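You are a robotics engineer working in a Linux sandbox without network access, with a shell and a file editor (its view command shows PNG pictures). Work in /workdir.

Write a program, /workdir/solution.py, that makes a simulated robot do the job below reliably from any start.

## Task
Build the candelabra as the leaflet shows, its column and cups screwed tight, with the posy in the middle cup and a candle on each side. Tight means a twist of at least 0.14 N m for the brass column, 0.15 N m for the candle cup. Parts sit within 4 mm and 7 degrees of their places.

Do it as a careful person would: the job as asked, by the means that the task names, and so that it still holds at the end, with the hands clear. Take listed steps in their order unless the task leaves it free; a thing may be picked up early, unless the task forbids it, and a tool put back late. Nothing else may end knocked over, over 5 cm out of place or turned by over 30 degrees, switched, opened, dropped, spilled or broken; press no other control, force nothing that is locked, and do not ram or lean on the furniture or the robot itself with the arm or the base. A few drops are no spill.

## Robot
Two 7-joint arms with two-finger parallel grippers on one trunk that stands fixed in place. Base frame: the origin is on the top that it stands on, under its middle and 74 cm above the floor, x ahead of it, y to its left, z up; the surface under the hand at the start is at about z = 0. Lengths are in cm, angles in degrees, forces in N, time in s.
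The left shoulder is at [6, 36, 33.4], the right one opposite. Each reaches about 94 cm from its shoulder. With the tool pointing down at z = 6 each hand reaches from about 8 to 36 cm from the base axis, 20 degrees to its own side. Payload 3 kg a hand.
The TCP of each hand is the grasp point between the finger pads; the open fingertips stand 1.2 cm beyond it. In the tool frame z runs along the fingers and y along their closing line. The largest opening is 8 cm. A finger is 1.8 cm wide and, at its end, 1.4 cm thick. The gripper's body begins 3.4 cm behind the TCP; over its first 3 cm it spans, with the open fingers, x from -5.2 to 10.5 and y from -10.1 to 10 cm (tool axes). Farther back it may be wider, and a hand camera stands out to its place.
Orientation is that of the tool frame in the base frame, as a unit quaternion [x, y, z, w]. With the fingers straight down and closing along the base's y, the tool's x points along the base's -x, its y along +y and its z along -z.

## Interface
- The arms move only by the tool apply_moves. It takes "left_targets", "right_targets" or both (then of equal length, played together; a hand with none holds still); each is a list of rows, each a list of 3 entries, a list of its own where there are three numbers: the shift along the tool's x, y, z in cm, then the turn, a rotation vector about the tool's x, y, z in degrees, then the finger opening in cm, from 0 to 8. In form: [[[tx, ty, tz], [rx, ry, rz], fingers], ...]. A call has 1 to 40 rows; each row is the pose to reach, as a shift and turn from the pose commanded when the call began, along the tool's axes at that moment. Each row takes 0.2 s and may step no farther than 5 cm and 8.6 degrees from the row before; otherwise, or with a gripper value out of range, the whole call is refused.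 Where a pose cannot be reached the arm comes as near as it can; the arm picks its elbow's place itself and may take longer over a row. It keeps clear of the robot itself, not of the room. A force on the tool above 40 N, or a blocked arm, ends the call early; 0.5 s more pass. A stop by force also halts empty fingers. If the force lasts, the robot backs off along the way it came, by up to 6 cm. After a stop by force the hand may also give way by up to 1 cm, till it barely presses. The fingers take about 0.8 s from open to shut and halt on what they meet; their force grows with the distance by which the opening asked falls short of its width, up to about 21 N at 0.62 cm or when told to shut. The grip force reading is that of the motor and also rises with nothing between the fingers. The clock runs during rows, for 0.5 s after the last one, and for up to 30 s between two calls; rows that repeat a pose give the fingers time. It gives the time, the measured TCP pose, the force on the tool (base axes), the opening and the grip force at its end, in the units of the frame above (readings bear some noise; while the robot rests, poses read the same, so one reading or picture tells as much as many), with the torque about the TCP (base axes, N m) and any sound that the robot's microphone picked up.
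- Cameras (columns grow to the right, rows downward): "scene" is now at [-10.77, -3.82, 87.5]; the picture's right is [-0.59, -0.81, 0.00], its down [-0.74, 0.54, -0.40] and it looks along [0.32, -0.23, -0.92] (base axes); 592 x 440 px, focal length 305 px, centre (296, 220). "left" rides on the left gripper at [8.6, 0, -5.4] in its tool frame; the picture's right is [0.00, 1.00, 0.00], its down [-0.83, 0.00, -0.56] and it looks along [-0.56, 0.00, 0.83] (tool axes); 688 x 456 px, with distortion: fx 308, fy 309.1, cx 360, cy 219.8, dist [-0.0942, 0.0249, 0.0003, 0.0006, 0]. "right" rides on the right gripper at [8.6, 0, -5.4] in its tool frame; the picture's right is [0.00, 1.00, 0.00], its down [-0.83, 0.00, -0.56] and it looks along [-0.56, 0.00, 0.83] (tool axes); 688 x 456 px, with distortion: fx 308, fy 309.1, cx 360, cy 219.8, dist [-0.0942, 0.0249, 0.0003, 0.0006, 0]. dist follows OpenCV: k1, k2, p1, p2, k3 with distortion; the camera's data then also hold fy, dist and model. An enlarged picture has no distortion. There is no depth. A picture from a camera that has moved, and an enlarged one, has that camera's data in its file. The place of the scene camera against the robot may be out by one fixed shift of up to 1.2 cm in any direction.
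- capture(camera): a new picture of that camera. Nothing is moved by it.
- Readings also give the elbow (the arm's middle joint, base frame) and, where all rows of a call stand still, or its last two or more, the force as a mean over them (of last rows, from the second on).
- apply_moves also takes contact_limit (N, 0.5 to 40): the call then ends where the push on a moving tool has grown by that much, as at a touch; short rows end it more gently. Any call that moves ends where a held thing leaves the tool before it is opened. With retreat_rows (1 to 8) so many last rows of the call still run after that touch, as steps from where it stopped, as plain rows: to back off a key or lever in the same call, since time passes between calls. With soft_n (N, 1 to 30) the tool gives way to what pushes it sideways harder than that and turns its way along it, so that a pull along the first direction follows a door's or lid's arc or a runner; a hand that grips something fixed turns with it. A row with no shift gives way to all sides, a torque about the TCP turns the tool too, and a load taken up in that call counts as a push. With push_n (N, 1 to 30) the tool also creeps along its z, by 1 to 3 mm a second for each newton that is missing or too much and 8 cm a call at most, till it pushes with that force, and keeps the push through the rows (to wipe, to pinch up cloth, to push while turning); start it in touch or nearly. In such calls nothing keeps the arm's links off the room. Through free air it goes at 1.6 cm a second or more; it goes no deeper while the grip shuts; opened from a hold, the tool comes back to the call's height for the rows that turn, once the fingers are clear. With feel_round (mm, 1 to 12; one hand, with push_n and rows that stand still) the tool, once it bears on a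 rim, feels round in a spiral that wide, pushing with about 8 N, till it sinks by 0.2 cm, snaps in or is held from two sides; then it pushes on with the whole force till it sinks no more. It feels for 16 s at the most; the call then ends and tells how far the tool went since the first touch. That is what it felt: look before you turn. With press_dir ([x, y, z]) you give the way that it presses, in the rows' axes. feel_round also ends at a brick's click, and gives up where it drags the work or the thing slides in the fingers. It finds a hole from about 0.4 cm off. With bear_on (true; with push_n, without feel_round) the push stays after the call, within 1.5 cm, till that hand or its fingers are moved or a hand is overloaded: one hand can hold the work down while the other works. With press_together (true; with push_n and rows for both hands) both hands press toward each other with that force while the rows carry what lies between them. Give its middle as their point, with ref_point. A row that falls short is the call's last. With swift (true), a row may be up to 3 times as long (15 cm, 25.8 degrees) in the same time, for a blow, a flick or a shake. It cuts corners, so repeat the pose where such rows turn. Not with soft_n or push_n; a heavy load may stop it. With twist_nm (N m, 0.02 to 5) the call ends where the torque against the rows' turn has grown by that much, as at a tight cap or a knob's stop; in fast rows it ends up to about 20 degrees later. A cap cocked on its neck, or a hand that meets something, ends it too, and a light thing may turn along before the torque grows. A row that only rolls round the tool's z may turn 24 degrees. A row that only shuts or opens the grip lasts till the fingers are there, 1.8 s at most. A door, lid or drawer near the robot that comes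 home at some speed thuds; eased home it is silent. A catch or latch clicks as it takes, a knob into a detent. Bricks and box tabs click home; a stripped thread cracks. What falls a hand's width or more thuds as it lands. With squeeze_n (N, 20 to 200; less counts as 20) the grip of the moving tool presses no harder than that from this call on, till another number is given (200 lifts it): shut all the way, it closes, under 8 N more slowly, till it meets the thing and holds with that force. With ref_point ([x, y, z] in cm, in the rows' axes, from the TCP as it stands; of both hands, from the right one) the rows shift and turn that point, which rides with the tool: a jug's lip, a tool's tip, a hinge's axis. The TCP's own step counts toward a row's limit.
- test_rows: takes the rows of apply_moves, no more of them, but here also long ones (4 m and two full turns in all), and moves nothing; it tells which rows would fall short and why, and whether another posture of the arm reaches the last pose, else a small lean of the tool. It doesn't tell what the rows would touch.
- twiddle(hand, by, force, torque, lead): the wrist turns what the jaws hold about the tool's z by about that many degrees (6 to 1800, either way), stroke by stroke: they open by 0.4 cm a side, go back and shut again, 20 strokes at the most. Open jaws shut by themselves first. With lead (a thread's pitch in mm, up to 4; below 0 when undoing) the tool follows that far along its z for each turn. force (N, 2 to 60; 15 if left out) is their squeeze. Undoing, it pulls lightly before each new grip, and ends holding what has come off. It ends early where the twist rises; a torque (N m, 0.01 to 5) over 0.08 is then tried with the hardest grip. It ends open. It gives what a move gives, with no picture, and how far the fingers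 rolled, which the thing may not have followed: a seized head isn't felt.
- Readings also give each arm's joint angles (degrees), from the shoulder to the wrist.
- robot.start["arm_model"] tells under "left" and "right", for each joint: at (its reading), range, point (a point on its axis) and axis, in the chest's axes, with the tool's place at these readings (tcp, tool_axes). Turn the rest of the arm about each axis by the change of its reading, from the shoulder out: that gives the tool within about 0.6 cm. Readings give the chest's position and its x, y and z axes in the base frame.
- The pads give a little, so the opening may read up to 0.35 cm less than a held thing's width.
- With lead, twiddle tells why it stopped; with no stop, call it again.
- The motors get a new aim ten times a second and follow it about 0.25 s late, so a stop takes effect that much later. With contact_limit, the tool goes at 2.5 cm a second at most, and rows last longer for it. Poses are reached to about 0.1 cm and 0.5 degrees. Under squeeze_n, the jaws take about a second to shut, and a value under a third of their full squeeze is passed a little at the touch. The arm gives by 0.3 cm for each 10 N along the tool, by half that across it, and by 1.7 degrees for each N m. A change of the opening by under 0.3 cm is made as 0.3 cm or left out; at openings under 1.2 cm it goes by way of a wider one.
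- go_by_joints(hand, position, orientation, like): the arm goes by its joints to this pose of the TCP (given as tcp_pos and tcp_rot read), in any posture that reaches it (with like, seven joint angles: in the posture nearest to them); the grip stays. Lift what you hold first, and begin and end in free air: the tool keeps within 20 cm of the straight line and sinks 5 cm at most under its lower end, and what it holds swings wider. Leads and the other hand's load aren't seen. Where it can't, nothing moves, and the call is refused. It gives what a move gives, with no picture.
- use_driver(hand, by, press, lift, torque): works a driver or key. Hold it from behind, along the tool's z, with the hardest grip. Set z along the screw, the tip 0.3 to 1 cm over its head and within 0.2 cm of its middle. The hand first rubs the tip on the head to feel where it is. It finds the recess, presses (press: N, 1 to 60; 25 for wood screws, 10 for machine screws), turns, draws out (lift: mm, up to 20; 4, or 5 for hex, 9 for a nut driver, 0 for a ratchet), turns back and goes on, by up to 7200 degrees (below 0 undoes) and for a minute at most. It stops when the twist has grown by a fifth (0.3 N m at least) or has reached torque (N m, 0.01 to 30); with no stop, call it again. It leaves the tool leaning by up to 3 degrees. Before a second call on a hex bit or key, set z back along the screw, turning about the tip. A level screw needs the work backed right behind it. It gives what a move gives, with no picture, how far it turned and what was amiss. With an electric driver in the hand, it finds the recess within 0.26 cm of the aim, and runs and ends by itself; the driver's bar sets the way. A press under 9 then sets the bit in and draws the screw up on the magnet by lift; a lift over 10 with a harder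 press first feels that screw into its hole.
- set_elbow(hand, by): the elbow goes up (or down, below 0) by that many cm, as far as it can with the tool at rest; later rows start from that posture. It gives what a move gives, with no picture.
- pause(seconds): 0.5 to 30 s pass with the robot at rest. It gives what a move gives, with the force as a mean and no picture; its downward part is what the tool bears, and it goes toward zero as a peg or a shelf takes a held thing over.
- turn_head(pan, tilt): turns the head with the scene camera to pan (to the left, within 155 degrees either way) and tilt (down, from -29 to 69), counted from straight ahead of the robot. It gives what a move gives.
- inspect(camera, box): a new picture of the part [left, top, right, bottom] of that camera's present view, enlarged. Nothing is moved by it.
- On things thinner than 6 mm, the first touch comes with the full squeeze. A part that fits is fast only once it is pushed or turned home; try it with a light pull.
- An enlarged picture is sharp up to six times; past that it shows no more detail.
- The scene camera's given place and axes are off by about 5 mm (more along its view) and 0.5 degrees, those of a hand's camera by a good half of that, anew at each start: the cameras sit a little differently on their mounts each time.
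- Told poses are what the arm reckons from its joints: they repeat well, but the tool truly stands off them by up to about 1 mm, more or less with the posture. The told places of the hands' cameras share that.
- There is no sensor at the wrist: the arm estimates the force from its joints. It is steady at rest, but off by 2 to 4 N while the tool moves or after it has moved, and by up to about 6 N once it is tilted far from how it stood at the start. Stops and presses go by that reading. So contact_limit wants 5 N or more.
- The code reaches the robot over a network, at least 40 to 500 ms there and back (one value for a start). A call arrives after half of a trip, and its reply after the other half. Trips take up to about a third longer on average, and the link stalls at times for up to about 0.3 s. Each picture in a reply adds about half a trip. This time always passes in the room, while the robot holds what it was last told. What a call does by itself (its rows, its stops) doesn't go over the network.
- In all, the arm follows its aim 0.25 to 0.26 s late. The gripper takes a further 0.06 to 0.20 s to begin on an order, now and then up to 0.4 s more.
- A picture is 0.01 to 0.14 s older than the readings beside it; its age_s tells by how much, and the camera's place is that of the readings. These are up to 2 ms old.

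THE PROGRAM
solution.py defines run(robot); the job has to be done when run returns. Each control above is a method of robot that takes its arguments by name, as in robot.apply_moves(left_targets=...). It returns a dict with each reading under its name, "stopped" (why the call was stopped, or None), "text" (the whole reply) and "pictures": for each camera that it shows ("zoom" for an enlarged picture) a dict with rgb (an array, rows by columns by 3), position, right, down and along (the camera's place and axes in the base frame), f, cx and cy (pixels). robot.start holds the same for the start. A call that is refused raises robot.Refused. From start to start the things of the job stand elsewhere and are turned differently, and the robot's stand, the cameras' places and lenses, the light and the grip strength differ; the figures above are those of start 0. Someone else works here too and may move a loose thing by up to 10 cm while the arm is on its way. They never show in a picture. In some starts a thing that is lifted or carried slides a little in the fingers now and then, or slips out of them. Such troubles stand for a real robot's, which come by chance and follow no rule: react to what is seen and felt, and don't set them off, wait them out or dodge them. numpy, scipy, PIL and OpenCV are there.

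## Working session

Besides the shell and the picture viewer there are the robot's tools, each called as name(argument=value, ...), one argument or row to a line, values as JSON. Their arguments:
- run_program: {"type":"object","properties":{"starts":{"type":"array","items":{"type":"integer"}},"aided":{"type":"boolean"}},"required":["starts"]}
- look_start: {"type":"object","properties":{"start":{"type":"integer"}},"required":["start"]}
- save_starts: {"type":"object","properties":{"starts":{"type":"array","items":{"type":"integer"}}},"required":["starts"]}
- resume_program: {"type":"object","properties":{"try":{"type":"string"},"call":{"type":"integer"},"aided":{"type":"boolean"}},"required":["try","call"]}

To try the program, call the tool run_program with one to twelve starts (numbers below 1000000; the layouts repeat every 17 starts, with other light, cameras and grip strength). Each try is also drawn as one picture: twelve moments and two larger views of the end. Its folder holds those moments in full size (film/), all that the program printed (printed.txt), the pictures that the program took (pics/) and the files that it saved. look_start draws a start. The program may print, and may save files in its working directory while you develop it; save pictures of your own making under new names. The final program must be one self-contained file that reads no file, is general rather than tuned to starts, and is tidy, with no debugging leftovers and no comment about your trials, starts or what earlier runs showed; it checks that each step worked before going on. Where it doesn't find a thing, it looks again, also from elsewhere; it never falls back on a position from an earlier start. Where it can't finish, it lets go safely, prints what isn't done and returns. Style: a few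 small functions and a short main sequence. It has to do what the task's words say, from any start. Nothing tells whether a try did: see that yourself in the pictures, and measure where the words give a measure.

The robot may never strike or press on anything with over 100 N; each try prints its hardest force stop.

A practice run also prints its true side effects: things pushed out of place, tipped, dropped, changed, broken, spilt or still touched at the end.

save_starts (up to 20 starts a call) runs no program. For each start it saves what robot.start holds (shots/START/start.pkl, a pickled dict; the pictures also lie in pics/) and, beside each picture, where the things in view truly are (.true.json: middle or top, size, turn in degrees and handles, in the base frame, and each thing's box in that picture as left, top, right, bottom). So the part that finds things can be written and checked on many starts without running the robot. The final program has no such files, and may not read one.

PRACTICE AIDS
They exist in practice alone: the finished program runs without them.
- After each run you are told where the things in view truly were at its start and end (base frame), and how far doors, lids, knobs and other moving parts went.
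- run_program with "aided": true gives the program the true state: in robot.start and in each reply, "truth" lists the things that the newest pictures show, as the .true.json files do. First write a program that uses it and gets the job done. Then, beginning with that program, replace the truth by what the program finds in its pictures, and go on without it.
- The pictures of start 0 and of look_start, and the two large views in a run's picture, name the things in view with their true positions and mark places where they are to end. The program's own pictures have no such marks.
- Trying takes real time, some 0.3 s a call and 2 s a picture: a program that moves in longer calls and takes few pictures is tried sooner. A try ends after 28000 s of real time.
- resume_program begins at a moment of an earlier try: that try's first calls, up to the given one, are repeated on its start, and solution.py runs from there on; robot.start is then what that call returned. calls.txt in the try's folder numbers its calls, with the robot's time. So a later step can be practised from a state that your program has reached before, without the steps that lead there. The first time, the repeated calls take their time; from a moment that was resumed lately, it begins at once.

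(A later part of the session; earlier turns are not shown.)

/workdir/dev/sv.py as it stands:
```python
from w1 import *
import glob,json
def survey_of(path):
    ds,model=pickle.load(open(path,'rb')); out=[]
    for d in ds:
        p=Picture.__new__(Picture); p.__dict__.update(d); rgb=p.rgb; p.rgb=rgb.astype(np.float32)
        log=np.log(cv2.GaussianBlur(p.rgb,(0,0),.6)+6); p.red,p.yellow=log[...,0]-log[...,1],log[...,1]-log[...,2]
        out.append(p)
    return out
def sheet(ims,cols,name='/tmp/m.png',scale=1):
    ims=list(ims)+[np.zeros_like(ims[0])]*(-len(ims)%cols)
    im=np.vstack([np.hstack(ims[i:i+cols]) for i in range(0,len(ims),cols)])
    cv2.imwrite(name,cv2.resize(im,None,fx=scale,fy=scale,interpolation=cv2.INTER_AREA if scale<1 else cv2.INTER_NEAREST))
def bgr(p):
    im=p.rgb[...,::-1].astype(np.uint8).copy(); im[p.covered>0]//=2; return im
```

```bash
cd /workdir && cat src/k_work.py src/z_main.py dev/hooks.py; cat dev/mk.sh dev/res dev/log build py; cat dev/mock.py
```

```text
# ---------------------------------------------------------------- handling the parts

SUPPORTS = {COLUMN: FOOT, BRANCH: COLUMN, DISH: SEAT_TOP, CUP: DISH, CANDLE: CUP, POSY: CUP}
ENTRIES = {FOOT: 0.0, COLUMN: 0.8, BRANCH: PEG, DISH: 1.0, CUP: 0.7, CANDLE: PEG, POSY: PEG}  # how deep they go on
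RUNS = {COLUMN: 0.53, CUP: 0.37}  # how far their threads run


def around(thing, margin):
    return np.vstack([thing.cloud + margin, thing.cloud - margin])


def about(pose, degrees):
    """A turn about the upright line through the pose's origin."""
    return shift(*pose[:3, 3]) @ turn('z', degrees) @ shift(*-pose[:3, 3])


def travel(scene, arm, q):
    """Bring the arm to the posture, once the other one has made room."""
    rest(arm.other, scene.obstacles(), arm.chain.frames(q)[2][:3, 3])
    Space(arm, scene.obstacles(), margin=1.0).go(q)


def ease_to(arm, pose):
    """Go gently to the pose; tells whether the tool got there."""
    arm.line(pose, pace=0.5, contact_limit=9)
    return norm(between(arm.measured, pose)[:3]) < 0.3


def look_again(arm, thing):
    """The pose of a loose thing, from close by. One that lies may also point the other way."""
    picture = arm.picture(around(thing, 1.2))
    twins = about(shift(*thing.middle), [0, 180] if 45 < thing.tilt < 135 else [0]) @ thing.pose
    pose, quality = max((refine(thing.shape, pose, [picture], [0.3, 0.3, 0.05, 0, 0, 3], reach=0.9) for pose in twins),
                        key=lambda fit: fit[1])
    share = colour_share(Thing(thing.shape, pose), [picture])
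    trace('look', thing.shape, thing.pose, pose, quality, share, [picture])
    if quality < 0.3 or share < 0.5:
        raise Failed(f'the {thing.shape.name} is not where it was seen')
    return pose


def take(scene, move):
    """Take the move's thing; tells whether it lay near enough to where the plan had it."""
    arm, thing, plan = move.arm, move.thing, move.take
    travel(scene, arm, plan.joints[2])
    arm.grip(plan.opening)
    before, thing.pose = thing.pose, look_again(arm, thing)
    poses = thing.pose @ inv(before) @ plan.poses
    if norm(between(plan.poses[0], poses[0])[3:]) > 15 or Space(arm, scene.obstacles()).hand_ease(poses).min() < 0:
        return False
    arm.line(poses[2])
    if ease_to(arm, poses[0]):
        arm.grip(0)
    trace('gap', arm.gap, move.grip.width)
    if not -0.8 < arm.gap - move.grip.width < 0.5:
        arm.grip(plan.opening)
        arm.line(poses[2])
        raise Failed(f'the {thing.shape.name} could not be gripped')
    arm.load, scene.held = Thing(thing.shape, inv(move.grip.pose)), move
    scene.loose.remove(thing)
    if arm.line(poses[3], pace=0.7):
        raise Failed(f'the {thing.shape.name} could not be lifted')
    return True


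def see_load(arm):
    """Measure how the load sits in the fingers."""
    held = Thing(arm.load.shape, arm.pose @ arm.load.pose)
    picture = arm.picture(around(held, 0.8), past_load=False)
    pose, quality = refine(held.shape, held.pose, [picture], [0.25, 0.02, 0.25, 0.5, 3, 0.5], arm.pose, reach=0.8)
    trace('load', held.shape, held.pose, pose, quality, arm.gap, [picture])
    if arm.gap < 0.8:
        raise Failed(f'the {held.shape.name} was lost')
    if quality > 0.3:
        arm.load.pose = inv(arm.pose) @ pose


def best_view(scene, arm, pose, thing):
    """The tool's pose, near the given one, from which the thing shows best past the fingers and their load."""
    steps = lattice(np.arange(-8, 9, 4.0), np.arange(-8, 9, 4.0))
    poses, space = shift(*steps.T) @ pose, Space(arm, scene.obstacles(), margin=0.3)
    q, miss = arm.chain.follow(np.tile(arm.joints, (len(poses), 1)), poses)
    view = arm.view(arm.lens, pose, arm.load)
    top = thing.cloud[thing.cloud[:, 2] > thing.cloud[:, 2].max() - 2]
    shown = view.shows(view.project(top - np.insert(steps, 2, 0, axis=1)[:, None]), 25).mean(1)
    halfway = space.hand_ease(shift(*steps.T / 2) @ pose)
    free = (np.minimum(space.ease(q), halfway) >= 1) & (miss < 0.1) | (norm(steps) == 0)
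    return poses[np.argmax(np.where(free, shown.clip(0, 0.7) - 0.02 * norm(steps), -1))]


def find_place(scene, move):
    """Look, with the part in hand, at what it goes on; gives the pose that the part is to have there."""
    arm, (shape, x) = move.arm, move.step
    place = move.leave.poses[0] @ inv(move.grip.pose)
    if shape is FOOT:
        return place
    support, pictures = scene.place((SUPPORTS[shape], x)), []
    for roll in sorted({ROLLS.get(shape, 0), -ROLLS.get(shape, 0)}):
        arm.line(best_view(scene, arm, about(place, roll) @ move.leave.poses[3], support))
        pictures.append(arm.picture(around(support, 1.0)))
    pose, quality = refine(support.shape, support.pose, pictures, [0.35, 0.35, 0.25 if x else 0.08, 0, 0, 0], reach=0.9)
    trace('support', support.shape, support.pose, pose, quality, 0, pictures)
    if quality < 0.35:
        raise Failed(f'the {support.shape.name} is not where it was seen')
    if x:
        scene.site = scene.site @ turn('z', bearing((inv(scene.site) @ pose)[:2, 3] / x))
    else:
        scene.site = shift(*(pose - scene.site)[:2, 3]) @ scene.site
    return shift(*(pose - place)[:2, 3]) @ place


def lower(arm, place, entry):
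    """Lower the load toward its place until it bears; gives how high above the place it stopped."""
    goal = place @ inv(arm.load.pose)
    arm.line(shift(z=max(entry + 0.8, arm.pose[2, 3] - goal[2, 3] - 1)) @ goal, pace=1.5)
    arm.line(shift(z=entry + 0.7) @ goal, pace=1.0)
    arm.line(shift(z=-0.7) @ goal, pace=0.1, contact_limit=5)
    trace('lowered', round(arm.measured[2, 3] - goal[2, 3], 2), arm.reading('wrist_force'), arm.rig.now['stopped'])
    return arm.measured[2, 3] - goal[2, 3]


def feel_in(arm, place):
    """Feel round for the hole and push the load home; gives how high above the place it ends."""
    arm.play([np.zeros(6)] * 2, push_n=9, feel_round=4, press_dir=(-arm.aim[2, :3]).tolist())
    trace('felt', (arm.measured @ arm.load.pose - place)[:3, 3], arm.rig.now['text'][-300:])
    return (arm.measured @ arm.load.pose - place)[2, 3]


def let_go(scene, arm, opening):
    """Open the fingers and draw them back."""
    arm.grip(opening)
    arm.load = scene.held = None
    arm.line(arm.aim @ shift(z=-HOVER), pace=1.5)


def put_down(scene, move):
    """Put the load on the bare top."""
    arm = move.arm
    place = shift(z=-0.3) @ move.leave.poses[0] @ inv(move.grip.pose)
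    see_load(arm)
    if lower(arm, place, 0.0) > 0.8:
        arm.line(move.leave.poses[3])
        raise Failed(f'the {move.thing.shape.name} could not be put down')
    let_go(scene, arm, move.leave.opening)
    thing = Thing(move.thing.shape, place if move.thing.shape is not CUP else place)
    scene.loose.append(thing)


def screw(arm, place, grip, roll):
    """Screw the load on in strokes until it is tight."""
    shape = arm.load.shape
    arm.through([shift(z=-0.06 * t) @ about(place, -2 * roll * t) @ arm.aim for t in np.linspace(0, 1, 13)[1:]])
    centred, tight = shift(z=RUNS[shape] / 3) @ place @ grip.pose, 0
    for count in range(30):
        wound, force = arm.reading('ft_torque'), arm.reading('wrist_force')
        arm.rig.call('pause', seconds=0.5)
        later = arm.reading('ft_torque')
        arm.grip(grip.width + 0.8)
        twist = later[2] - arm.reading('ft_torque')[2]
        height = height_of(arm, Thing(shape, place), 0.25)
        trace('stroke', count, wound[2], later[2], 'twist', twist, 'F', force - arm.reading('wrist_force'), 'h', height,
              [round(t['yaw']) for t in _S['truth'] if t['name'][:11] in ('candelabra ', 'brass colum') and 'leaf' not in t['name']])
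        tight += height < 0.08
        if tight > 6:
            break
        arm.line(centred)
        arm.grip(0, squeeze_n=20 if tight < 5 else 30 if tight < 6 else 200)
        trace('shut', arm.reading('grasp_force'))
        arm.play([(0, 0, 0.03 * t, 0, 0, 2 * roll * t) for t in np.linspace(0, 1, 7)[1:]], twist_nm=0.7)
    else:
        raise Failed(f'the {shape.name} does not get tight')


def height_of(arm, thing, guess):
    """How high the thing is above its pose."""
    picture = arm.picture(around(thing, 0.8), past_load=False)
    pose, quality = refine(thing.shape, shift(z=guess) @ thing.pose, [picture], [0.05, 0.05, 0.3, 1, 1, 0], reach=0.6)
    return pose[2, 3] - thing.pose[2, 3]


def steady(scene, arm, cup, plan):
    """Put the fingers loosely round an outer cup, so that the branch can't turn."""
    arm.grip(plan.opening)
    Space(arm, scene.obstacles(), margin=0.5).go(plan.joints[2])
    pose, quality = refine(CUP, cup.pose, [arm.picture(around(cup, 1.2))], [0.3, 0.3, 0.15, 0, 0, 0], reach=0.9)
    trace('steady', (pose - cup.pose)[:3, 3].round(2), quality)
    poses = shift(*(pose - cup.pose)[:3, 3]) @ plan.poses
    arm.line(poses[2])
    if quality < 0.3 or not ease_to(arm, poses[0]):
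        raise Failed('the branch could not be steadied')
    arm.grip(3.15)


def fit(scene, move):
    """Put the load in its place in the candelabra."""
    arm, shape = move.arm, move.step[0]
    for attempt in range(3):
        place = find_place(scene, move)
        see_load(arm)
        if shape in RUNS:
            place = place @ turn('z', ROLLS[shape])
        height = lower(arm, place, ENTRIES[shape])
        if height > 0.35 and ENTRIES[shape] == PEG:
            height = feel_in(arm, place)
        if height < RUNS.get(shape, 0) + 0.35:
            break
        arm.line(shift(z=ENTRIES[shape] + 1) @ arm.aim, pace=1.0)
        arm.line(move.leave.poses[3])
    else:
        raise Failed(f'the {shape.name} does not go into its place')
    if move.leave.steadying:
        steady(scene, arm.other, *move.leave.steadying)
    if shape in RUNS:
        screw(arm, place, move.grip, ROLLS[shape])
    let_go(scene, arm, move.leave.opening)
    if move.leave.steadying:
        let_go(scene, arm.other, move.leave.opening)
    scene.built = [*scene.built, move.step]
    trace('height', height_of(arm, Thing(shape, place), 0.0))


def carry_out(scene, move):
    trace('move', move)
    if scene.held or take(scene, move):
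        travel(scene, move.arm, move.leave.joints[3])
        (fit if move.step else put_down)(scene, move)


# ---------------------------------------------------------------- the job

def wake(rig):
    """Raise the hands, calibrate their cameras and bring the arms to rest."""
    for arm in rig.arms:
        arm.line(shift(z=max(42 - arm.aim[2, 3], 0)) @ arm.aim)
        arm.calibrate()
    for arm in sorted(rig.arms, key=lambda arm: arm.side * arm.aim[1, 3]):
        rest(arm, UNSEEN)


def take_stock(scene):
    """After a setback: forget a load that is no longer in the fingers."""
    for arm in scene.rig.arms:
        if arm.load and arm.gap < 0.8:
            arm.load = scene.held = None
        if not arm.load:
            arm.grip(max(arm.gap, 4))
    for arm in sorted(scene.rig.arms, key=lambda arm: arm.aim[2, 3]):
        rest(arm, scene.obstacles())


def build(scene, setbacks=0, known=False):
    """Plan and make one move after another; after each setback, look over the top anew."""
    for _ in range(45):
        checkpoint(scene)  # DEV
        try:
            if not known:
                survey(scene, 50 - 3 * (setbacks % 3))
                if not scene.built and not scene.held:
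                    choose_site(scene)
                known = True
                checkpoint(scene)  # DEV
            carry_out(scene, next_move(scene))
        except Failed as why:
            print('Setback:', why)
            setbacks, known = setbacks + 1, False
            if setbacks > MOST:  # DEV
                return  # DEV
            take_stock(scene)
        if not scene.due:
            return


def finish(scene):
    for arm in scene.rig.arms:
        rest(arm, scene.obstacles())


def run(robot):
    scene = Scene(Rig(robot))
    wake(scene.rig)
    build(scene)
    finish(scene)
# development hooks; pasted after the sources in dev/core.py
import pickle as _pk, time as _time
np.set_printoptions(precision=2,suppress=True,linewidth=170)
MOST=3
_S=dict(t=0,n=0,rig=None,truth=None,cp=0)
def log_call(control,arguments,reply):
    _S['t']=reply.get('t',_S['t']); _S['n']+=1
    if reply.get('truth') is not None and control in('capture','inspect'): _S['truth']=reply['truth']
    for l in reply['text'].split('\n'):
        if 'sound' in l or 'heard' in l or 'short' in l: print('      >>',control,l[:200])
_N={'foot':'candelabra foot','branch':'candelabra branch','seat':'candelabra branch','dish':'drip dish','candle':'short dinner candle','posy':'taped posy','column':'brass column','cup':'candle cup'}
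def _draw(pic,shape,pose):
    im=pic.rgb[...,::-1].astype(np.uint8).copy(); im[pic.covered>0]=im[pic.covered>0]*.6
    p,n=edges_of(shape,pose,pic)
    for u in pic.project(p): cv2.circle(im,tuple(int(v) for v in u*16),20,(255,0,255),-1,cv2.LINE_AA,4)
    return im
def _g(g): return 'lean %.0f z%.1f'%(np.degrees(np.arctan2(g.pose[2,0],-g.pose[2,2])),g.pads[2,3])
def trace(*w):
    head='[%5.0f]'%_S['t']
    if len(w)==7 and isinstance(w[1],Shape):
        tag,shape,before,pose,q,extra,pics=w
        th=Thing(shape,pose); d=th.middle-Thing(shape,before).middle
        tr=[np.array(t['centre']) for t in _S['truth'] or [] if t['name']==_N.get(shape.name) and shape.name!='seat']
        e=min((th.middle-c for c in tr),key=norm) if tr else None
        name='f%04d_%s_%s.jpg'%(_S['t'],tag,shape.name)
        cv2.imwrite(name,np.hstack([_draw(p,shape,pose) for p in pics]))
        print(head,' ',tag,shape.name,th.middle,'moved',d,'%.1fdeg'%angle(before[:3,2],pose[:3,2]),'q %.2f x %.2f'%(q,extra),'' if e is None else 'err %s'%e)
    elif w[0]=='move':
        m=w[1]; print(head,'MOVE',m.thing.shape.name,m.thing.middle.round(1),m.arm.name,_g(m.grip),'->',m.step[1] if m.step else ('station',m.leave.poses[0][:3,3].round(1)),'cost %.1f'%m.cost,'cpu %.0f'%_time.process_time())
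    else: print(head,' ',*[round(float(x),2) if isinstance(x,float) else x for x in w])
_SH={s.name:s for s in KIT+STANDS}
def checkpoint(scene):
    if scene.clutter is None or scene.held: return
    f=lambda L:[(t.shape.name,t.pose) for t in L]
    _pk.dump(dict(t=_S['t'],clutter=scene.clutter,stands=f(scene.stands),loose=f(scene.loose),built=[STEPS.index(s) for s in scene.built],site=scene.site,
        arms=[(a.mount,a.cast,a.aim,a.opening,{k:v for k,v in a.lens.items()}) for a in scene.rig.arms]),open('state_%07.1f.pkl'%_S['t'],'wb'))
def restored(robot,path):
    d=_pk.load(open(path,'rb')); robot.start.setdefault('pictures',{})
    for n,a in zip(('left','right'),d['arms']): robot.start['pictures'].setdefault(n,a[4])
    rig=Rig(robot)
    for a,s in zip(rig.arms,d['arms']): a.mount,a.cast,a.aim,a.opening,a.lens=s
    f=lambda L:[Thing(_SH[n],p) for n,p in L]
    return Scene(rig,d['clutter'],f(d['stands']),f(d['loose']),[STEPS[i] for i in d['built']],d['site'])
def dump_survey(pictures):
    _pk.dump([dict(rgb=cv2.imencode('.png',p.rgb.astype(np.uint8))[1],covered=np.packbits(p.covered>0),pose=p.pose,f=p.focal,c=p.middle,dist=p.dist,
        cast=(np.log(cv2.GaussianBlur(p.rgb,(0,0),.6)[0,0]+6)@[1,-1,0]-p.red[0,0],np.log(cv2.GaussianBlur(p.rgb,(0,0),.6)[0,0]+6)@[0,1,-1]-p.yellow[0,0])) for p in pictures],open('survey_%04d.pkl'%_S['t'],'wb'))
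def load_survey(path):
    out=[]
    for d in _pk.load(open(path,'rb')):
        p=Picture(dict(rgb=cv2.imdecode(d['rgb'],1),f=d['f'][0],fy=d['f'][1],cx=d['c'][0],cy=d['c'][1],dist=d['dist']),d['pose'],d['cast'])
        p.covered=np.unpackbits(d['covered'])[:p.covered.size].reshape(p.covered.shape); out.append(p)
    return out
#!/bin/bash
# solution.py = dev build (self-contained, with traces); optional extra file appended
cd /workdir; ./build; cat dev/core.py $1 > solution.py
#!/bin/bash
# dev/res RUN TIME [extra.py]: solution.py that resumes from the state saved at TIME; prints the call number
cd /workdir; f=$(ls runs/$1/state_* | awk -v t=$2 '{s=$0; sub(/.*state_/,"",s); sub(/.pkl/,"",s); d=s-t; if(d<0)d=-d; if(b==""||d<b){b=d;f=$0}} END{print f}')
t=$(echo $f | sed 's/.*state_0*//; s/.pkl//')
cat > /tmp/resume.py <<F
def run(robot):
    scene=restored(robot,'/workdir/$f'); _S['t']=robot.start['t']
    go_on(scene)
def go_on(scene):
    build(scene,known=True)
    finish(scene)
F
[ -n "$3" ] && cat $3 >> /tmp/resume.py
dev/mk.sh /tmp/resume.py; echo $f; grep " $t s" runs/$1/calls.txt | tail -1
#!/bin/bash
sed -e 's/stopped in row \([0-9]*\) ([a-z]* hand): the /row \1 /; s/; the commanded.*//; s/by as much as was asked//; s/np.float64//g' /workdir/runs/$1/printed.txt | cut -c1-${2:-150}
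#!/bin/bash
cd /workdir; cat src/*.py dev/hooks.py > dev/core.py
#!/bin/bash
cd /workdir; PYTHONPATH=$PYTHONPATH:/workdir/dev:/workdir exec python3 "$@"
from svs import *
import time,sys
def scene_for(k):
    class R: start=pickle.load(open(f'/workdir/shots/{k}/start.pkl','rb'))
    rig=Rig(R); th,C=scene_of(k)
    for a in rig.arms: rig.now[a.name+'_joint angles']=rest_posture(a,np.zeros(2))*a.chain.sign
    return Scene(rig,C,[t for t in th if t.shape in STANDS],[t for t in th if t.shape not in STANDS],[],None)
def gname(g): 
    return '(lean %.0f z%.1f)'%(np.degrees(np.arctan2(g.pose[2,0],-g.pose[2,2])),g.pose[2,3])
import json,glob
from PIL import Image
from core import _draw
def pic_of(run,n,i):
    "picture n of a run, taken by arm i, with the calibrated mount"
    d=pickle.load(open(sorted(glob.glob(f'/workdir/runs/{run}/state_*'))[0],'rb')); f=glob.glob(f'/workdir/runs/{run}/pics/{n:03d}_*.json')[0]
    j=json.load(open(f)); j['rgb']=np.array(Image.open(f[:-4]+'png'))[...,:3]
    C=np.eye(4); C[:3,:3]=np.array([j['right'],j['down'],j['along']]).T; C[:3,3]=j['position']
    return Picture(j,C@inv(MOUNT)@d['arms'][i][0],d['arms'][i][1])
def state_of(run,t):
    f=min(glob.glob(f'/workdir/runs/{run}/state_*'),key=lambda f:abs(float(f.split('state_')[1][:-4])-t))
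    k=int(run.split('start')[1])%17
    class R: start=pickle.load(open(f'/workdir/shots/{k}/start.pkl','rb'))
    sc=restored(R,f)
    for a in sc.rig.arms: sc.rig.now[a.name+'_joint angles']=rest_posture(a,np.zeros(2))*a.chain.sign
    return sc
def crop(im,u,r,s):
    x,y=map(int,u); return cv2.resize(im[max(y-r,0):y+r,max(x-r,0):x+r],(2*r*s,2*r*s),interpolation=cv2.INTER_CUBIC)
```

```bash
cd /workdir; ls runs | tail -15; dev/log 032_start12 170 | tail -120
```

```text
027_start33
028_start13
028_start17
028_start18
028_start22
028_start24
028_start4
029_start17
030_start3
030_start7
030_start9
031_start12
031_start2
031_start7
032_start12
[  755]   gap 2.87 2.9
[  771]   support dish [14.83  1.24 14.65] moved [ 0.31 -0.04  0.5 ] 0.0deg q 0.58 x 0.00 err [0.03 0.04 0.15]
[  771]   load cup [14.5   1.25 19.57] moved [-0.02 -0.04  0.02] 0.3deg q 0.94 x 2.87 err [-0.   -0.05  0.07]
[  776]   lowered 0.74 [-0.5  1.1  0.3] row 9 force on the tool changed 
[  783]   support dish [14.84  1.15 14.71] moved [ 0.27 -0.24  0.56] 0.0deg q 0.43 x 0.00 err [ 0.04 -0.05  0.11]
[  783]   load cup [14.59  1.15 19.51] moved [-0. -0.  0.] 0.0deg q 0.96 x 2.87 err [-0.01 -0.05  0.01]
[  788]   lowered 0.56 [-1.6  0.6  0.1] row 12 force on the tool changed 
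[  793]   stroke 0 -0.03 -0.01 twist -0.02 F [0.1 0.6 0.7] h 0.16 [27, -31, -87]
[  797]   shut 19.9
[  801]   stroke 1 -0.13 -0.13 twist 0.01 F [-0.6  0.8  1.2] h -0.32 [27, -30, -87]
[  806]   shut 19.9
      >> apply_moves heard: thud
[  810]   stroke 2 -0.05 -0.06 twist 0.0 F [ 0.1 -0.2 -0.3] h -0.0 [27, -34, -87]
[  815]   shut 1.0
[  819]   stroke 3 0.16 0.1 twist 0.0 F [-0.2 -0.3  0.1] h 0.02 [27, -34, -87]
[  823]   shut 0.1
[  827]   stroke 4 0.08 0.09 twist 0.0 F [-0.2  0.2 -0.4] h -0.12 [27, -34, -87]
[  832]   shut 5.2
[  836]   stroke 5 -0.08 -0.11 twist 0.0 F [-0.3 -0.1  0.4] h -0.07 [27, -34, -87]
[  840]   shut 19.8
[  844]   stroke 6 -0.01 -0.03 twist 0.0 F [0.1 0.  0. ] h 0.02 [27, -34, -87]
[  849]   shut 20.0
[  853]   stroke 7 0.06 0.04 twist 0.0 F [ 0.  -0.1  0.1] h -0.14 [27, -34, -87]
[  856]   height -0.7
[  856] MOVE cup [38.3 20.4  2.5] left lean 0 z2.5 -> 0.0 cost 7.7 cpu 43
[  885]   look cup [38.29 20.48  2.51] moved [0.04 0.11 0.02] 0.0deg q 0.91 x 0.79 err [ 0.09 -0.02  0.01]
[  890]   gap 2.81 2.9
[  900]   support dish [22.3  -3.14 14.12] moved [ 0.09 -0.17 -0.03] 0.0deg q 0.54 x 0.00 err [ 0.   -0.04  0.02]
[  900]   load cup [22.23 -2.96 19.6 ] moved [0.01 0.01 0.05] 0.4deg q 0.94 x 2.81 err [ 0.03  0.04 -0.  ]
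[  905]   lowered 0.64 [-0.6 -1.7  0.5] row 10 force on the tool changed 
[  914]   steady [-0.49 -0.53 -0.23] 0.51
[  924]   stroke 0 0.04 0.08 twist 0.0 F [ 0.1 -0.3 -0.6] h 0.44 [27, -33, -87]
[  928]   shut 19.5
[  932]   stroke 1 0.08 0.06 twist 0.11 F [-1.8  1.4  0.7] h 0.44 [27, -34, -87]
[  936]   shut 19.5
[  940]   stroke 2 0.17 0.16 twist 0.08 F [-2.1  0.8  1.1] h 0.37 [27, -33, -87]
[  944]   shut 19.2
[  949]   stroke 3 0.12 0.04 twist 0.01 F [-1.8  0.  -0.6] h 0.35 [27, -33, -87]
[  953]   shut 19.5
[  957]   stroke 4 0.02 -0.03 twist 0.14 F [-2.1  1.   1.4] h 0.33 [27, -33, -87]
[  962]   shut 19.4
[  966]   stroke 5 0.04 0.02 twist -0.04 F [-0.9  1.2 -0.1] h 0.3 [27, -34, -87]
[  970]   shut 19.6
[  974]   stroke 6 0.01 -0.01 twist -0.01 F [-1.4  1.   0.6] h 0.26 [27, -34, -87]
[  978]   shut 19.7
[  982]   stroke 7 -0.01 -0.01 twist -0.08 F [-2.1  0.1 -0.5] h 0.23 [27, -33, -87]
[  986]   shut 18.9
[  990]   stroke 8 -0.15 -0.03 twist -0.07 F [-1.  0.  0.] h 0.2 [27, -33, -87]
[  994]   shut 18.5
[  998]   stroke 9 0.15 0.14 twist 0.19 F [-1.2 -0.1  0.4] h 0.19 [27, -33, -87]
[ 1002]   shut 19.7
[ 1006]   stroke 10 0.1 0.11 twist -0.06 F [-2.   0.4  0.2] h 0.17 [27, -34, -87]
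[ 1010]   shut 19.7
[ 1014]   stroke 11 -0.02 -0.09 twist -0.13 F [-1.2  0.7 -0.1] h 0.15 [27, -34, -87]
[ 1018]   shut 19.5
[ 1022]   stroke 12 0.13 0.15 twist -0.08 F [-1.5  0.6  0.1] h 0.14 [27, -33, -87]
[ 1027]   shut 19.7
[ 1031]   stroke 13 -0.01 0.03 twist 0.08 F [-2.   0.6  1.1] h 0.11 [27, -33, -87]
[ 1035]   shut 19.5
[ 1039]   stroke 14 0.13 0.12 twist -0.02 F [-0.8  0.1 -0.1] h 0.09 [27, -34, -87]
[ 1043]   shut 19.0
[ 1048]   stroke 15 -0.02 -0.02 twist -0.07 F [-1.8  1.   0.7] h 0.08 [27, -34, -87]
[ 1052]   shut 19.7
[ 1056]   stroke 16 0.07 0.05 twist 0.06 F [-0.5  0.5  0.3] h 0.08 [27, -34, -87]
[ 1060]   shut 19.9
[ 1064]   stroke 17 0.41 0.39 twist 0.28 F [2.7 1.7 3.1] h 0.04 [27, -34, -87]
[ 1069]   shut 19.3
[ 1073]   stroke 18 0.35 0.31 twist 0.26 F [-0.8  1.8  5.6] h 0.02 [27, -34, -87]
[ 1078]   shut 19.7
[ 1083]   stroke 19 0.37 0.38 twist 0.37 F [2.4 2.  0.7] h 0.0 [27, -34, -87]
[ 1087]   shut 24.4
[ 1092]   stroke 20 0.33 0.29 twist 0.3 F [-0.4  3.6  3. ] h 0.03 [27, -35, -87]
[ 1097]   shut 24.9
[ 1102]   stroke 21 0.31 0.3 twist 0.36 F [1.5 1.2 2.7] h 0.03 [27, -35, -87]
[ 1107]   height -0.22
[ 1107] MOVE posy [ 21.5 -36.    1.9] left lean -95 z3.9 -> 0.0 cost 9.4 cpu 46
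[ 1122]   look posy [ 21.52 -35.67   1.93] moved [0.02 0.29 0.  ] 0.2deg q 0.25 x 1.00 err [0.12 0.33 0.03]
Setback: the posy is not where it was seen
Traceback (most recent call last):
  File "solution.py", line 1608, in build
    carry_out(scene, next_move(scene))
    ~~~~~~~~~^^^^^^^^^^^^^^^^^^^^^^^^^
  File "solution.py", line 1570, in carry_out
    if scene.held or take(scene, move):
                     ~~~~^^^^^^^^^^^^^
  File "solution.py", line 1393, in take
    before, thing.pose = thing.pose, look_again(arm, thing)
                                     ~~~~~~~~~~^^^^^^^^^^^^
  File "solution.py", line 1384, in look_again
    raise Failed(f'the {thing.shape.name} is not where it was seen')
<run_path>.Failed: the posy is not where it was seen

During handling of the above exception, another exception occurred:

Traceback (most recent call last):
  File "solution.py", line 1683, in run
    go_on(scene)
    ~~~~~^^^^^^^
  File "solution.py", line 1685, in go_on
    build(scene,known=True)
    ~~~~~^^^^^^^^^^^^^^^^^^
  File "solution.py", line 1614, in build
    take_stock(scene)
    ~~~~~~~~~~^^^^^^^
  File "solution.py", line 1594, in take_stock
    rest(arm, scene.obstacles())
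    ~~~~^^^^^^^^^^^^^^^^^^^^^^^^
  File "solution.py", line 860, in rest
    Space(arm, obstacles, margin=1.5).go(q)
    ~~~~~~~~~~~~~~~~~~~~~~~~~~~~~~~~~~~~^^^
  File "solution.py", line 826, in go
    for q in self.route(self.arm.joints, goal)[1:]:
             ~~~~~~~~~~^^^^^^^^^^^^^^^^^^^^^^^
  File "solution.py", line 809, in route
    raise Failed('no clear way for the arm')
<run_path>.Failed: no clear way for the arm
```

View /workdir/start0/pics/000_scene.png

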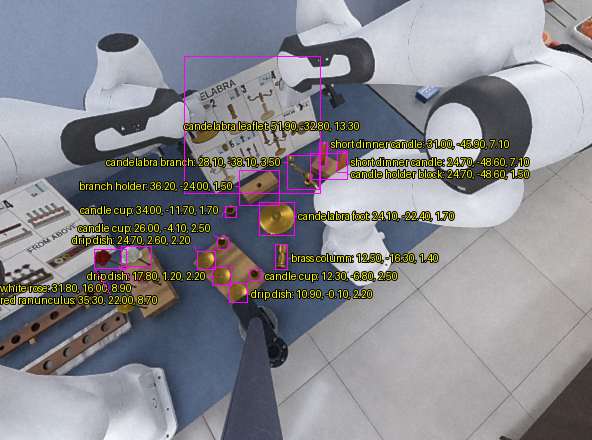

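```bash
cd /workdir && dev/log 032_start12 150 | head -130 | grep -v shut; ls runs/032_start12 | head -80
```

```text
[  160] MOVE column [14.5 13.5  3.5] right lean 0 z6.0 -> 0.0 cost 5.0 cpu 3
[  167]   look column [14.31 13.55  3.49] moved [-0.19  0.05 -0.01] 0.0deg q 0.89 x 0.79 err [ 0.01  0.05 -0.01]
[  172]   gap 2.58 2.6
[  182]   support foot [22.17 -3.06  1.83] moved [0.04 0.24 0.13] 0.0deg q 0.61 x 0.00 err [-0.03  0.04  0.13]
[  182]   load column [22.18 -3.28 10.08] moved [-0.01 -0.02 -0.04] 0.3deg q 0.96 x 2.58 err [-0.02  0.02 -0.02]
[  186]   lowered 0.54 [ -0.5  -0.4 -10.9] row 10 force on the tool changed 
[  192]   stroke 0 -0.01 0.01 twist 0.0 F [-0.5 -0.6 -8.8] h 0.5 [85, -82, -108]
[  201]   stroke 1 -0.16 -0.14 twist -0.03 F [ 0.  -3.5  0.5] h 0.49 [85, -82, 160]
[  210]   stroke 2 0.0 0.02 twist -0.03 F [ 0.1 -4.9  2.9] h 0.46 [85, -82, 69]
[  218]   stroke 3 -0.04 0.05 twist 0.01 F [ 0.2 -5.   1.9] h 0.44 [85, -82, -22]
[  227]   stroke 4 -0.18 -0.15 twist 0.0 F [ 0.9 -3.8 -0.3] h 0.38 [85, -82, -113]
[  236]   stroke 5 -0.06 -0.08 twist -0.03 F [ 0.4 -5.   1.2] h 0.38 [85, -82, 156]
[  244]   stroke 6 -0.08 -0.09 twist 0.02 F [ 0.5 -4.2  0.6] h 0.34 [85, -82, 65]
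[  253]   stroke 7 0.03 0.03 twist 0.0 F [ 0.2 -5.   2.6] h 0.31 [85, -82, -26]
[  261]   stroke 8 0.18 0.2 twist -0.01 F [ 0.4 -5.   3.1] h 0.27 [85, -82, -117]
[  270]   stroke 9 -0.02 -0.01 twist 0.01 F [-0.2 -5.8  2.4] h 0.21 [85, -82, 151]
[  278]   stroke 10 -0.07 -0.08 twist 0.01 F [ 0.2 -4.8  2.2] h 0.22 [85, -82, 60]
[  288]   stroke 11 -0.1 -0.11 twist -0.01 F [-0.8 -5.3  4.3] h 0.18 [85, -82, -30]
[  296]   stroke 12 -0.05 -0.05 twist -0.03 F [-0.8 -0.7  0. ] h 0.14 [85, -82, -120]
[  304]   stroke 13 -0.05 -0.05 twist 0.0 F [-0.3 -1.1 -0.7] h 0.11 [85, -82, 150]
[  312]   stroke 14 -0.12 -0.12 twist -0.02 F [-0.9  0.5  0. ] h 0.08 [84, -82, 60]
[  320]   stroke 15 0.06 0.04 twist 0.06 F [0.4 0.9 0.4] h 0.02 [84, -82, -30]
[  328]   stroke 16 0.03 -0.1 twist 0.09 F [-0.1 -1.   0.3] h 0.14 [37, -82, -77]
[  337]   stroke 17 0.01 -0.08 twist -0.01 F [ 0.7 -1.2  0.3] h 0.03 [0, -82, -114]
[  345]   stroke 18 -0.13 -0.1 twist 0.08 F [-0.4 -0.1 -2.3] h 0.24 [-33, -82, -147]
[  354]   stroke 19 -0.01 0.09 twist 0.05 F [-0.1 -1.6  0. ] h 0.08 [-98, -82, 148]
[  363]   stroke 20 0.03 -0.05 twist 0.06 F [ 1.2 -0.5  0.6] h 0.05 [-172, -82, 74]
[  372]   stroke 21 0.09 0.01 twist 0.07 F [0.5 1.3 0. ] h 0.01 [115, -82, 1]
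[  379]   stroke 22 0.34 0.3 twist 0.24 F [-0.1  0.2  0.3] h 0.03 [27, -82, -87]
[  382]   height 0.06
[  382] MOVE branch [ 41.  -12.    3.4] right lean 15 z4.3 -> 0.0 cost 5.3 cpu 6
[  387]   look branch [ 41.03 -11.85   3.42] moved [ 0.03  0.16 -0.02] 0.0deg q 0.96 x 0.91 err [ 0.03 -0.05 -0.08]
[  392]   gap 1.79 1.8
[  402]   support column [22.24 -2.88  6.11] moved [0.07 0.18 0.01] 0.0deg q 0.86 x 0.00 err [0.04 0.02 0.01]
[  402]   load branch [18.15 -3.06 14.97] moved [-0.02 -0.   -0.03] 0.3deg q 0.93 x 1.79 err [ 0.05  0.04 -0.03]
[  407]   lowered 1.83 [-1.2  0.8 -3.6] row 12 force on the tool changed 
[  415]   felt [-0.01 -0.1   0.03] went since the first touch: [0.04, -0.15, 0.12]
chest position: [0.0, 0.0, 33.41]
chest axes: [[1.0, 0.0, 0.0], [0.0, 1.0, 0.0], [0.0, 0.0, 1.0]]
head pan, tilt: [-8.1, 67.4]
stopped in row 2 (right hand): it sank and bears again, or is held from two sides
[  417]   height 0.05
[  417] MOVE dish [23.9 26.3  2.2] right lean -15 z1.0 -> 0.0 cost 5.4 cpu 11
[  430]   look dish [23.86 26.35  2.16] moved [-0.01  0.05  0.  ] 0.0deg q 0.78 x 0.73 err [ 0.06 -0.05 -0.04]
[  436]   gap 5.11 5.2
[  450]   support seat [22.21 -2.98 10.93] moved [-0.02 -0.1  -0.07] 0.0deg q 0.69 x 0.00 
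[  450]   load dish [22.22 -2.91 18.11] moved [-0.02 -0.03 -0.04] 0.2deg q 0.73 x 5.04 err [ 0.02 -0.11  0.01]
[  457]   lowered -0.11 [ 0.5 -2.   0.4] row 21 force on the tool changed 
[  459]   height -0.17
[  459] MOVE dish [37.8 27.2  2.2] left lean -15 z1.0 -> -8.8 cost 5.3 cpu 15
[  487]   look dish [37.76 27.26  2.17] moved [-0.06  0.01  0.02] 0.0deg q 0.68 x 0.91 err [-0.04  0.06 -0.03]
[  492]   gap 5.02 5.2
[  505]   support seat [29.92 -7.28 10.92] moved [ 0.08  0.09 -0.08] 0.0deg q 0.58 x 0.00 
[  505]   load dish [29.76 -7.39 18.16] moved [0.01 0.   0.02] 0.4deg q 0.78 x 5.02 err [-0.04  0.01  0.06]
[  513]   lowered -0.42 [ 1.4 -0.1  0.8] row 25 force on the tool changed 
[  516]   height -0.04
[  516] MOVE dish [30.9 26.7  2.2] right lean -15 z1.0 -> 8.8 cost 5.6 cpu 20
[  543]   look dish [30.87 26.78  2.15] moved [-0.08  0.1  -0.01] 0.0deg q 0.79 x 0.90 err [ 0.07 -0.02 -0.05]
[  548]   gap 5.11 5.2
[  562]   support seat [14.46  1.29 10.9 ] moved [-0.07 -0.03 -0.1 ] 0.0deg q 0.63 x 0.00 
[  562]   load dish [14.51  1.28 18.16] moved [-0.02 -0.04  0.01] 1.3deg q 0.76 x 5.00 err [-0.09 -0.12  0.06]
[  570]   lowered -0.29 [ 0.3 -0.3 -0.3] row 23 force on the tool changed 
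[  572]   height -0.07
[  572] MOVE cup [28.4  7.9  1.7] left lean 0 z2.5 -> -8.8 cost 4.8 cpu 28
[  595]   look cup [28.35  7.99  1.73] moved [-0.06  0.08  0.04] 0.0deg q 0.79 x 0.80 err [-0.05 -0.01  0.03]
[  600]   gap 2.89 2.9
[  611]   support dish [29.78 -7.16 14.09] moved [-0.15  0.05 -0.06] 0.0deg q 0.74 x 0.00 err [-0.02  0.04 -0.01]
[  611]   load cup [29.96 -7.2  19.57] moved [0.03 0.02 0.02] 0.2deg q 0.91 x 2.89 err [ 0.06  0.   -0.03]
[  616]   lowered 0.33 [ 0.3 -0.8  0. ] row 14 force on the tool changed 
[  622]   stroke 0 -0.02 -0.02 twist -0.09 F [ 2.4 -1.8  2. ] h 0.29 [27, -29, -87]
[  630]   stroke 1 0.11 0.11 twist 0.06 F [ 0.1 -0.1  2.6] h 0.29 [27, -29, -87]
[  638]   stroke 2 0.03 0.02 twist 0.01 F [ 1.6 -0.1  2.1] h 0.21 [27, -29, -87]
[  647]   stroke 3 -0.01 -0.01 twist -0.12 F [ 1.4 -1.   2.1] h 0.16 [27, -29, -87]
[  655]   stroke 4 0.11 0.02 twist -0.06 F [ 1.1 -1.1  1.1] h 0.22 [27, -29, -87]
[  664]   stroke 5 -0.15 -0.08 twist -0.14 F [ 1.1 -1.1  3. ] h 0.14 [27, -29, -87]
[  672]   stroke 6 0.01 -0.01 twist -0.02 F [ 0.6 -0.5  0.3] h -0.1 [27, -29, -87]
[  680]   stroke 7 0.01 0.08 twist -0.02 F [ 0.2 -0.4  0.3] h -0.03 [27, -29, -87]
[  688]   stroke 8 0.14 0.14 twist 0.06 F [ 1.9 -0.9  2.1] h -0.18 [27, -29, -87]
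[  697]   stroke 9 0.11 0.12 twist 0.05 F [ 0.3 -0.3  1.4] h -0.19 [27, -29, -87]
[  705]   stroke 10 0.08 0.09 twist -0.16 F [ 0.6 -1.1  2.7] h -0.11 [27, -29, -87]
[  713]   stroke 11 0.1 0.1 twist -0.02 F [ 1.9 -1.1  3.9] h -0.21 [27, -29, -87]
[  721]   stroke 12 0.04 0.05 twist 0.01 F [ 0.5 -0.2  1.6] h -0.21 [27, -29, -87]
[  724]   height -0.2
[  724] MOVE cup [24.3 19.4  2.5] right lean 0 z2.5 -> 8.8 cost 5.1 cpu 36
[  750]   look cup [24.32 19.54  2.5 ] moved [0.04 0.1  0.01] 0.0deg q 1.00 x 0.77 err [ 0.02 -0.06  0.  ]
[  755]   gap 2.87 2.9
[  771]   support dish [14.83  1.24 14.65] moved [ 0.31 -0.04  0.5 ] 0.0deg q 0.58 x 0.00 err [0.03 0.04 0.15]
[  771]   load cup [14.5   1.25 19.57] moved [-0.02 -0.04  0.02] 0.3deg q 0.94 x 2.87 err [-0.   -0.05  0.07]
[  776]   lowered 0.74 [-0.5  1.1  0.3] row 9 force on the tool changed 
[  783]   support dish [14.84  1.15 14.71] moved [ 0.27 -0.24  0.56] 0.0deg q 0.43 x 0.00 err [ 0.04 -0.05  0.11]
[  783]   load cup [14.59  1.15 19.51] moved [-0. -0.  0.] 0.0deg q 0.96 x 2.87 err [-0.01 -0.05  0.01]
[  788]   lowered 0.56 [-1.6  0.6  0.1] row 12 force on the tool changed 
[  793]   stroke 0 -0.03 -0.01 twist -0.02 F [0.1 0.6 0.7] h 0.16 [27, -31, -87]
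[  801]   stroke 1 -0.13 -0.13 twist 0.01 F [-0.6  0.8  1.2] h -0.32 [27, -30, -87]
calls.txt
f0167_look_column.jpg
f0181_load_column.jpg
f0181_support_foot.jpg
f0387_look_branch.jpg
f0401_load_branch.jpg
f0401_support_column.jpg
f0430_look_dish.jpg
f0449_load_dish.jpg
f0449_support_seat.jpg
f0486_look_dish.jpg
f0504_load_dish.jpg
f0504_support_seat.jpg
f0542_look_dish.jpg
f0562_load_dish.jpg
f0562_support_seat.jpg
f0595_look_cup.jpg
f0610_load_cup.jpg
f0610_support_dish.jpg
f0749_look_cup.jpg
f0771_load_cup.jpg
f0771_support_dish.jpg
f0783_load_cup.jpg
f0783_support_dish.jpg
f0884_look_cup.jpg
f0900_load_cup.jpg
f0900_support_dish.jpg
f1122_look_posy.jpg
film
film.png
pics
printed.txt
solution.py
state_00159.5.pkl
state_00382.3.pkl
state_00417.1.pkl
state_00459.3.pkl
state_00515.8.pkl
state_00572.5.pkl
state_00724.0.pkl
state_00855.7.pkl
state_01106.8.pkl
```

```bash
cd /workdir && grep -m3 -o "the commanded.*" runs/032_start12/printed.txt | cut -c1-250; grep -n "inspect" runs/032_start12/calls.txt | awk '$0~/ (6[01][0-9]|7[67][0-9]|78[0-9]|89[0-9]|900)\.[0-9] s/' | cut -c1-150; ls runs/032_start12/pics | head -8; ls runs/032_start12/pics | wc -l; head -3 runs/032_start12/calls.txt; cat dev/svs.py dev/mont.py
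```

```text
the commanded pose now lies on the row's line, as far along as the tool got
the commanded pose now lies on the row's line, as far along as the tool got
the commanded pose is now the measured one
384:384 607.6 s inspect
386:386 610.7 s inspect
387:387 610.8 s inspect
492:492 768.1 s inspect
494:494 771.2 s inspect
495:495 771.4 s inspect
502:502 780.2 s inspect
504:504 783.3 s inspect
505:505 783.5 s inspect
580:580 897.3 s inspect
582:582 900.5 s inspect
583:583 900.6 s inspect
114_zoom.json
114_zoom.png
123_zoom.json
123_zoom.png
126_zoom.json
126_zoom.png
127_zoom.json
127_zoom.png
220
1 1.6 s apply_moves
2 1.6 s capture
3 1.7 s inspect
from sv import *
PATHS={int(p.split('start')[1].split('/')[0])%17:p for p in sorted(glob.glob('/workdir/runs/02[5678]_start*/survey.pkl'))}
def truth_of(k):
    "all things of layout k, merged over the survey's pictures"
    out=[]
    for p in survey_of(PATHS[k]):
        for t in p.truth or []:
            if not any(t['name']==o['name'] and norm(np.subtract(t['centre'],o['centre']))<.5 for o in out): out.append(t)
    return out
def balanced(k):
    ps=survey_of(PATHS[k]) if k in PATHS else survey_of(k)
    for p in ps:
        T=p.pose@inv(MOUNT)
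        u=p.project(carry(T,np.array([(0.9,s*y,z) for s in(-1,1) for y,z in zip(np.linspace(5.25,5.9,20),np.linspace(-.8,-3,20))])))
        p.red=p.red-np.median(lookup(p.red,u)); p.yellow=p.yellow-np.median(lookup(p.yellow,u))
    return ps
NAMES={'candelabra foot':FOOT,'candelabra branch':BRANCH,'drip dish':DISH,'short dinner candle':CANDLE,'taped posy':POSY,'brass column':COLUMN,'candle cup':CUP}
SH={s.name:s for s in KIT+STANDS}
def scene_of(k):
    th,C=pickle.load(open(f'/workdir/dev/scene{k}.pkl','rb')); return [Thing(SH[n],shift(z=POSY.rested(78)[2,3]-P[2,3])@P if n=='posy' and P[2,2]<.9 else P) for n,P in th],C
JET=cv2.applyColorMap(np.arange(256,dtype=np.uint8)[None],cv2.COLORMAP_JET)[0].tolist()
def topmap(things,C,sc=4,extra=()):
    im=np.zeros((80*sc,180*sc,3),np.uint8)
    for pts,r in [(C,sc//2)]+[(t.cloud,1) for t in things]:
        for p in pts[np.argsort(pts[:,2])]:
            c=JET[int(min(255,30+p[2]*8))]; u=(int((90-p[1])*sc),int((72-p[0])*sc))
            cv2.rectangle(im,(u[0]-r,u[1]-r),(u[0]+r-1,u[1]+r-1),c,-1)
    for x,y,r in [(0,0,4.6),(6,36,10),(6,-36,10)]+list(extra): cv2.circle(im,(int((90-y)*sc),int((72-x)*sc)),int(r*sc),(255,255,255),1)
    return im
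import sys,cv2,glob,numpy as np
def mont(fs,cols=3,w=600,out='/tmp/m.png',label=True):
    ims=[]
    for f in fs:
        i=cv2.imread(f) if isinstance(f,str) else f
        h=int(w*0.67); s=min(w/i.shape[1],h/i.shape[0]); j=cv2.resize(i,None,fx=s,fy=s,interpolation=cv2.INTER_AREA if s<1 else cv2.INTER_CUBIC)
        c=np.zeros((h,w,3),np.uint8); c[:min(h,j.shape[0]),:min(w,j.shape[1])]=j[:h,:w]
        if label and isinstance(f,str): cv2.putText(c,f.split('/')[-1][:-4],(4,14),0,.45,(255,255,255),1)
        ims.append(c)
    while len(ims)%cols: ims.append(0*ims[0])
    cv2.imwrite(out,np.vstack([np.hstack(ims[k:k+cols]) for k in range(0,len(ims),cols)]))
if __name__=='__main__':
    mont(sys.argv[3:],int(sys.argv[1]),int(sys.argv[2]))
```

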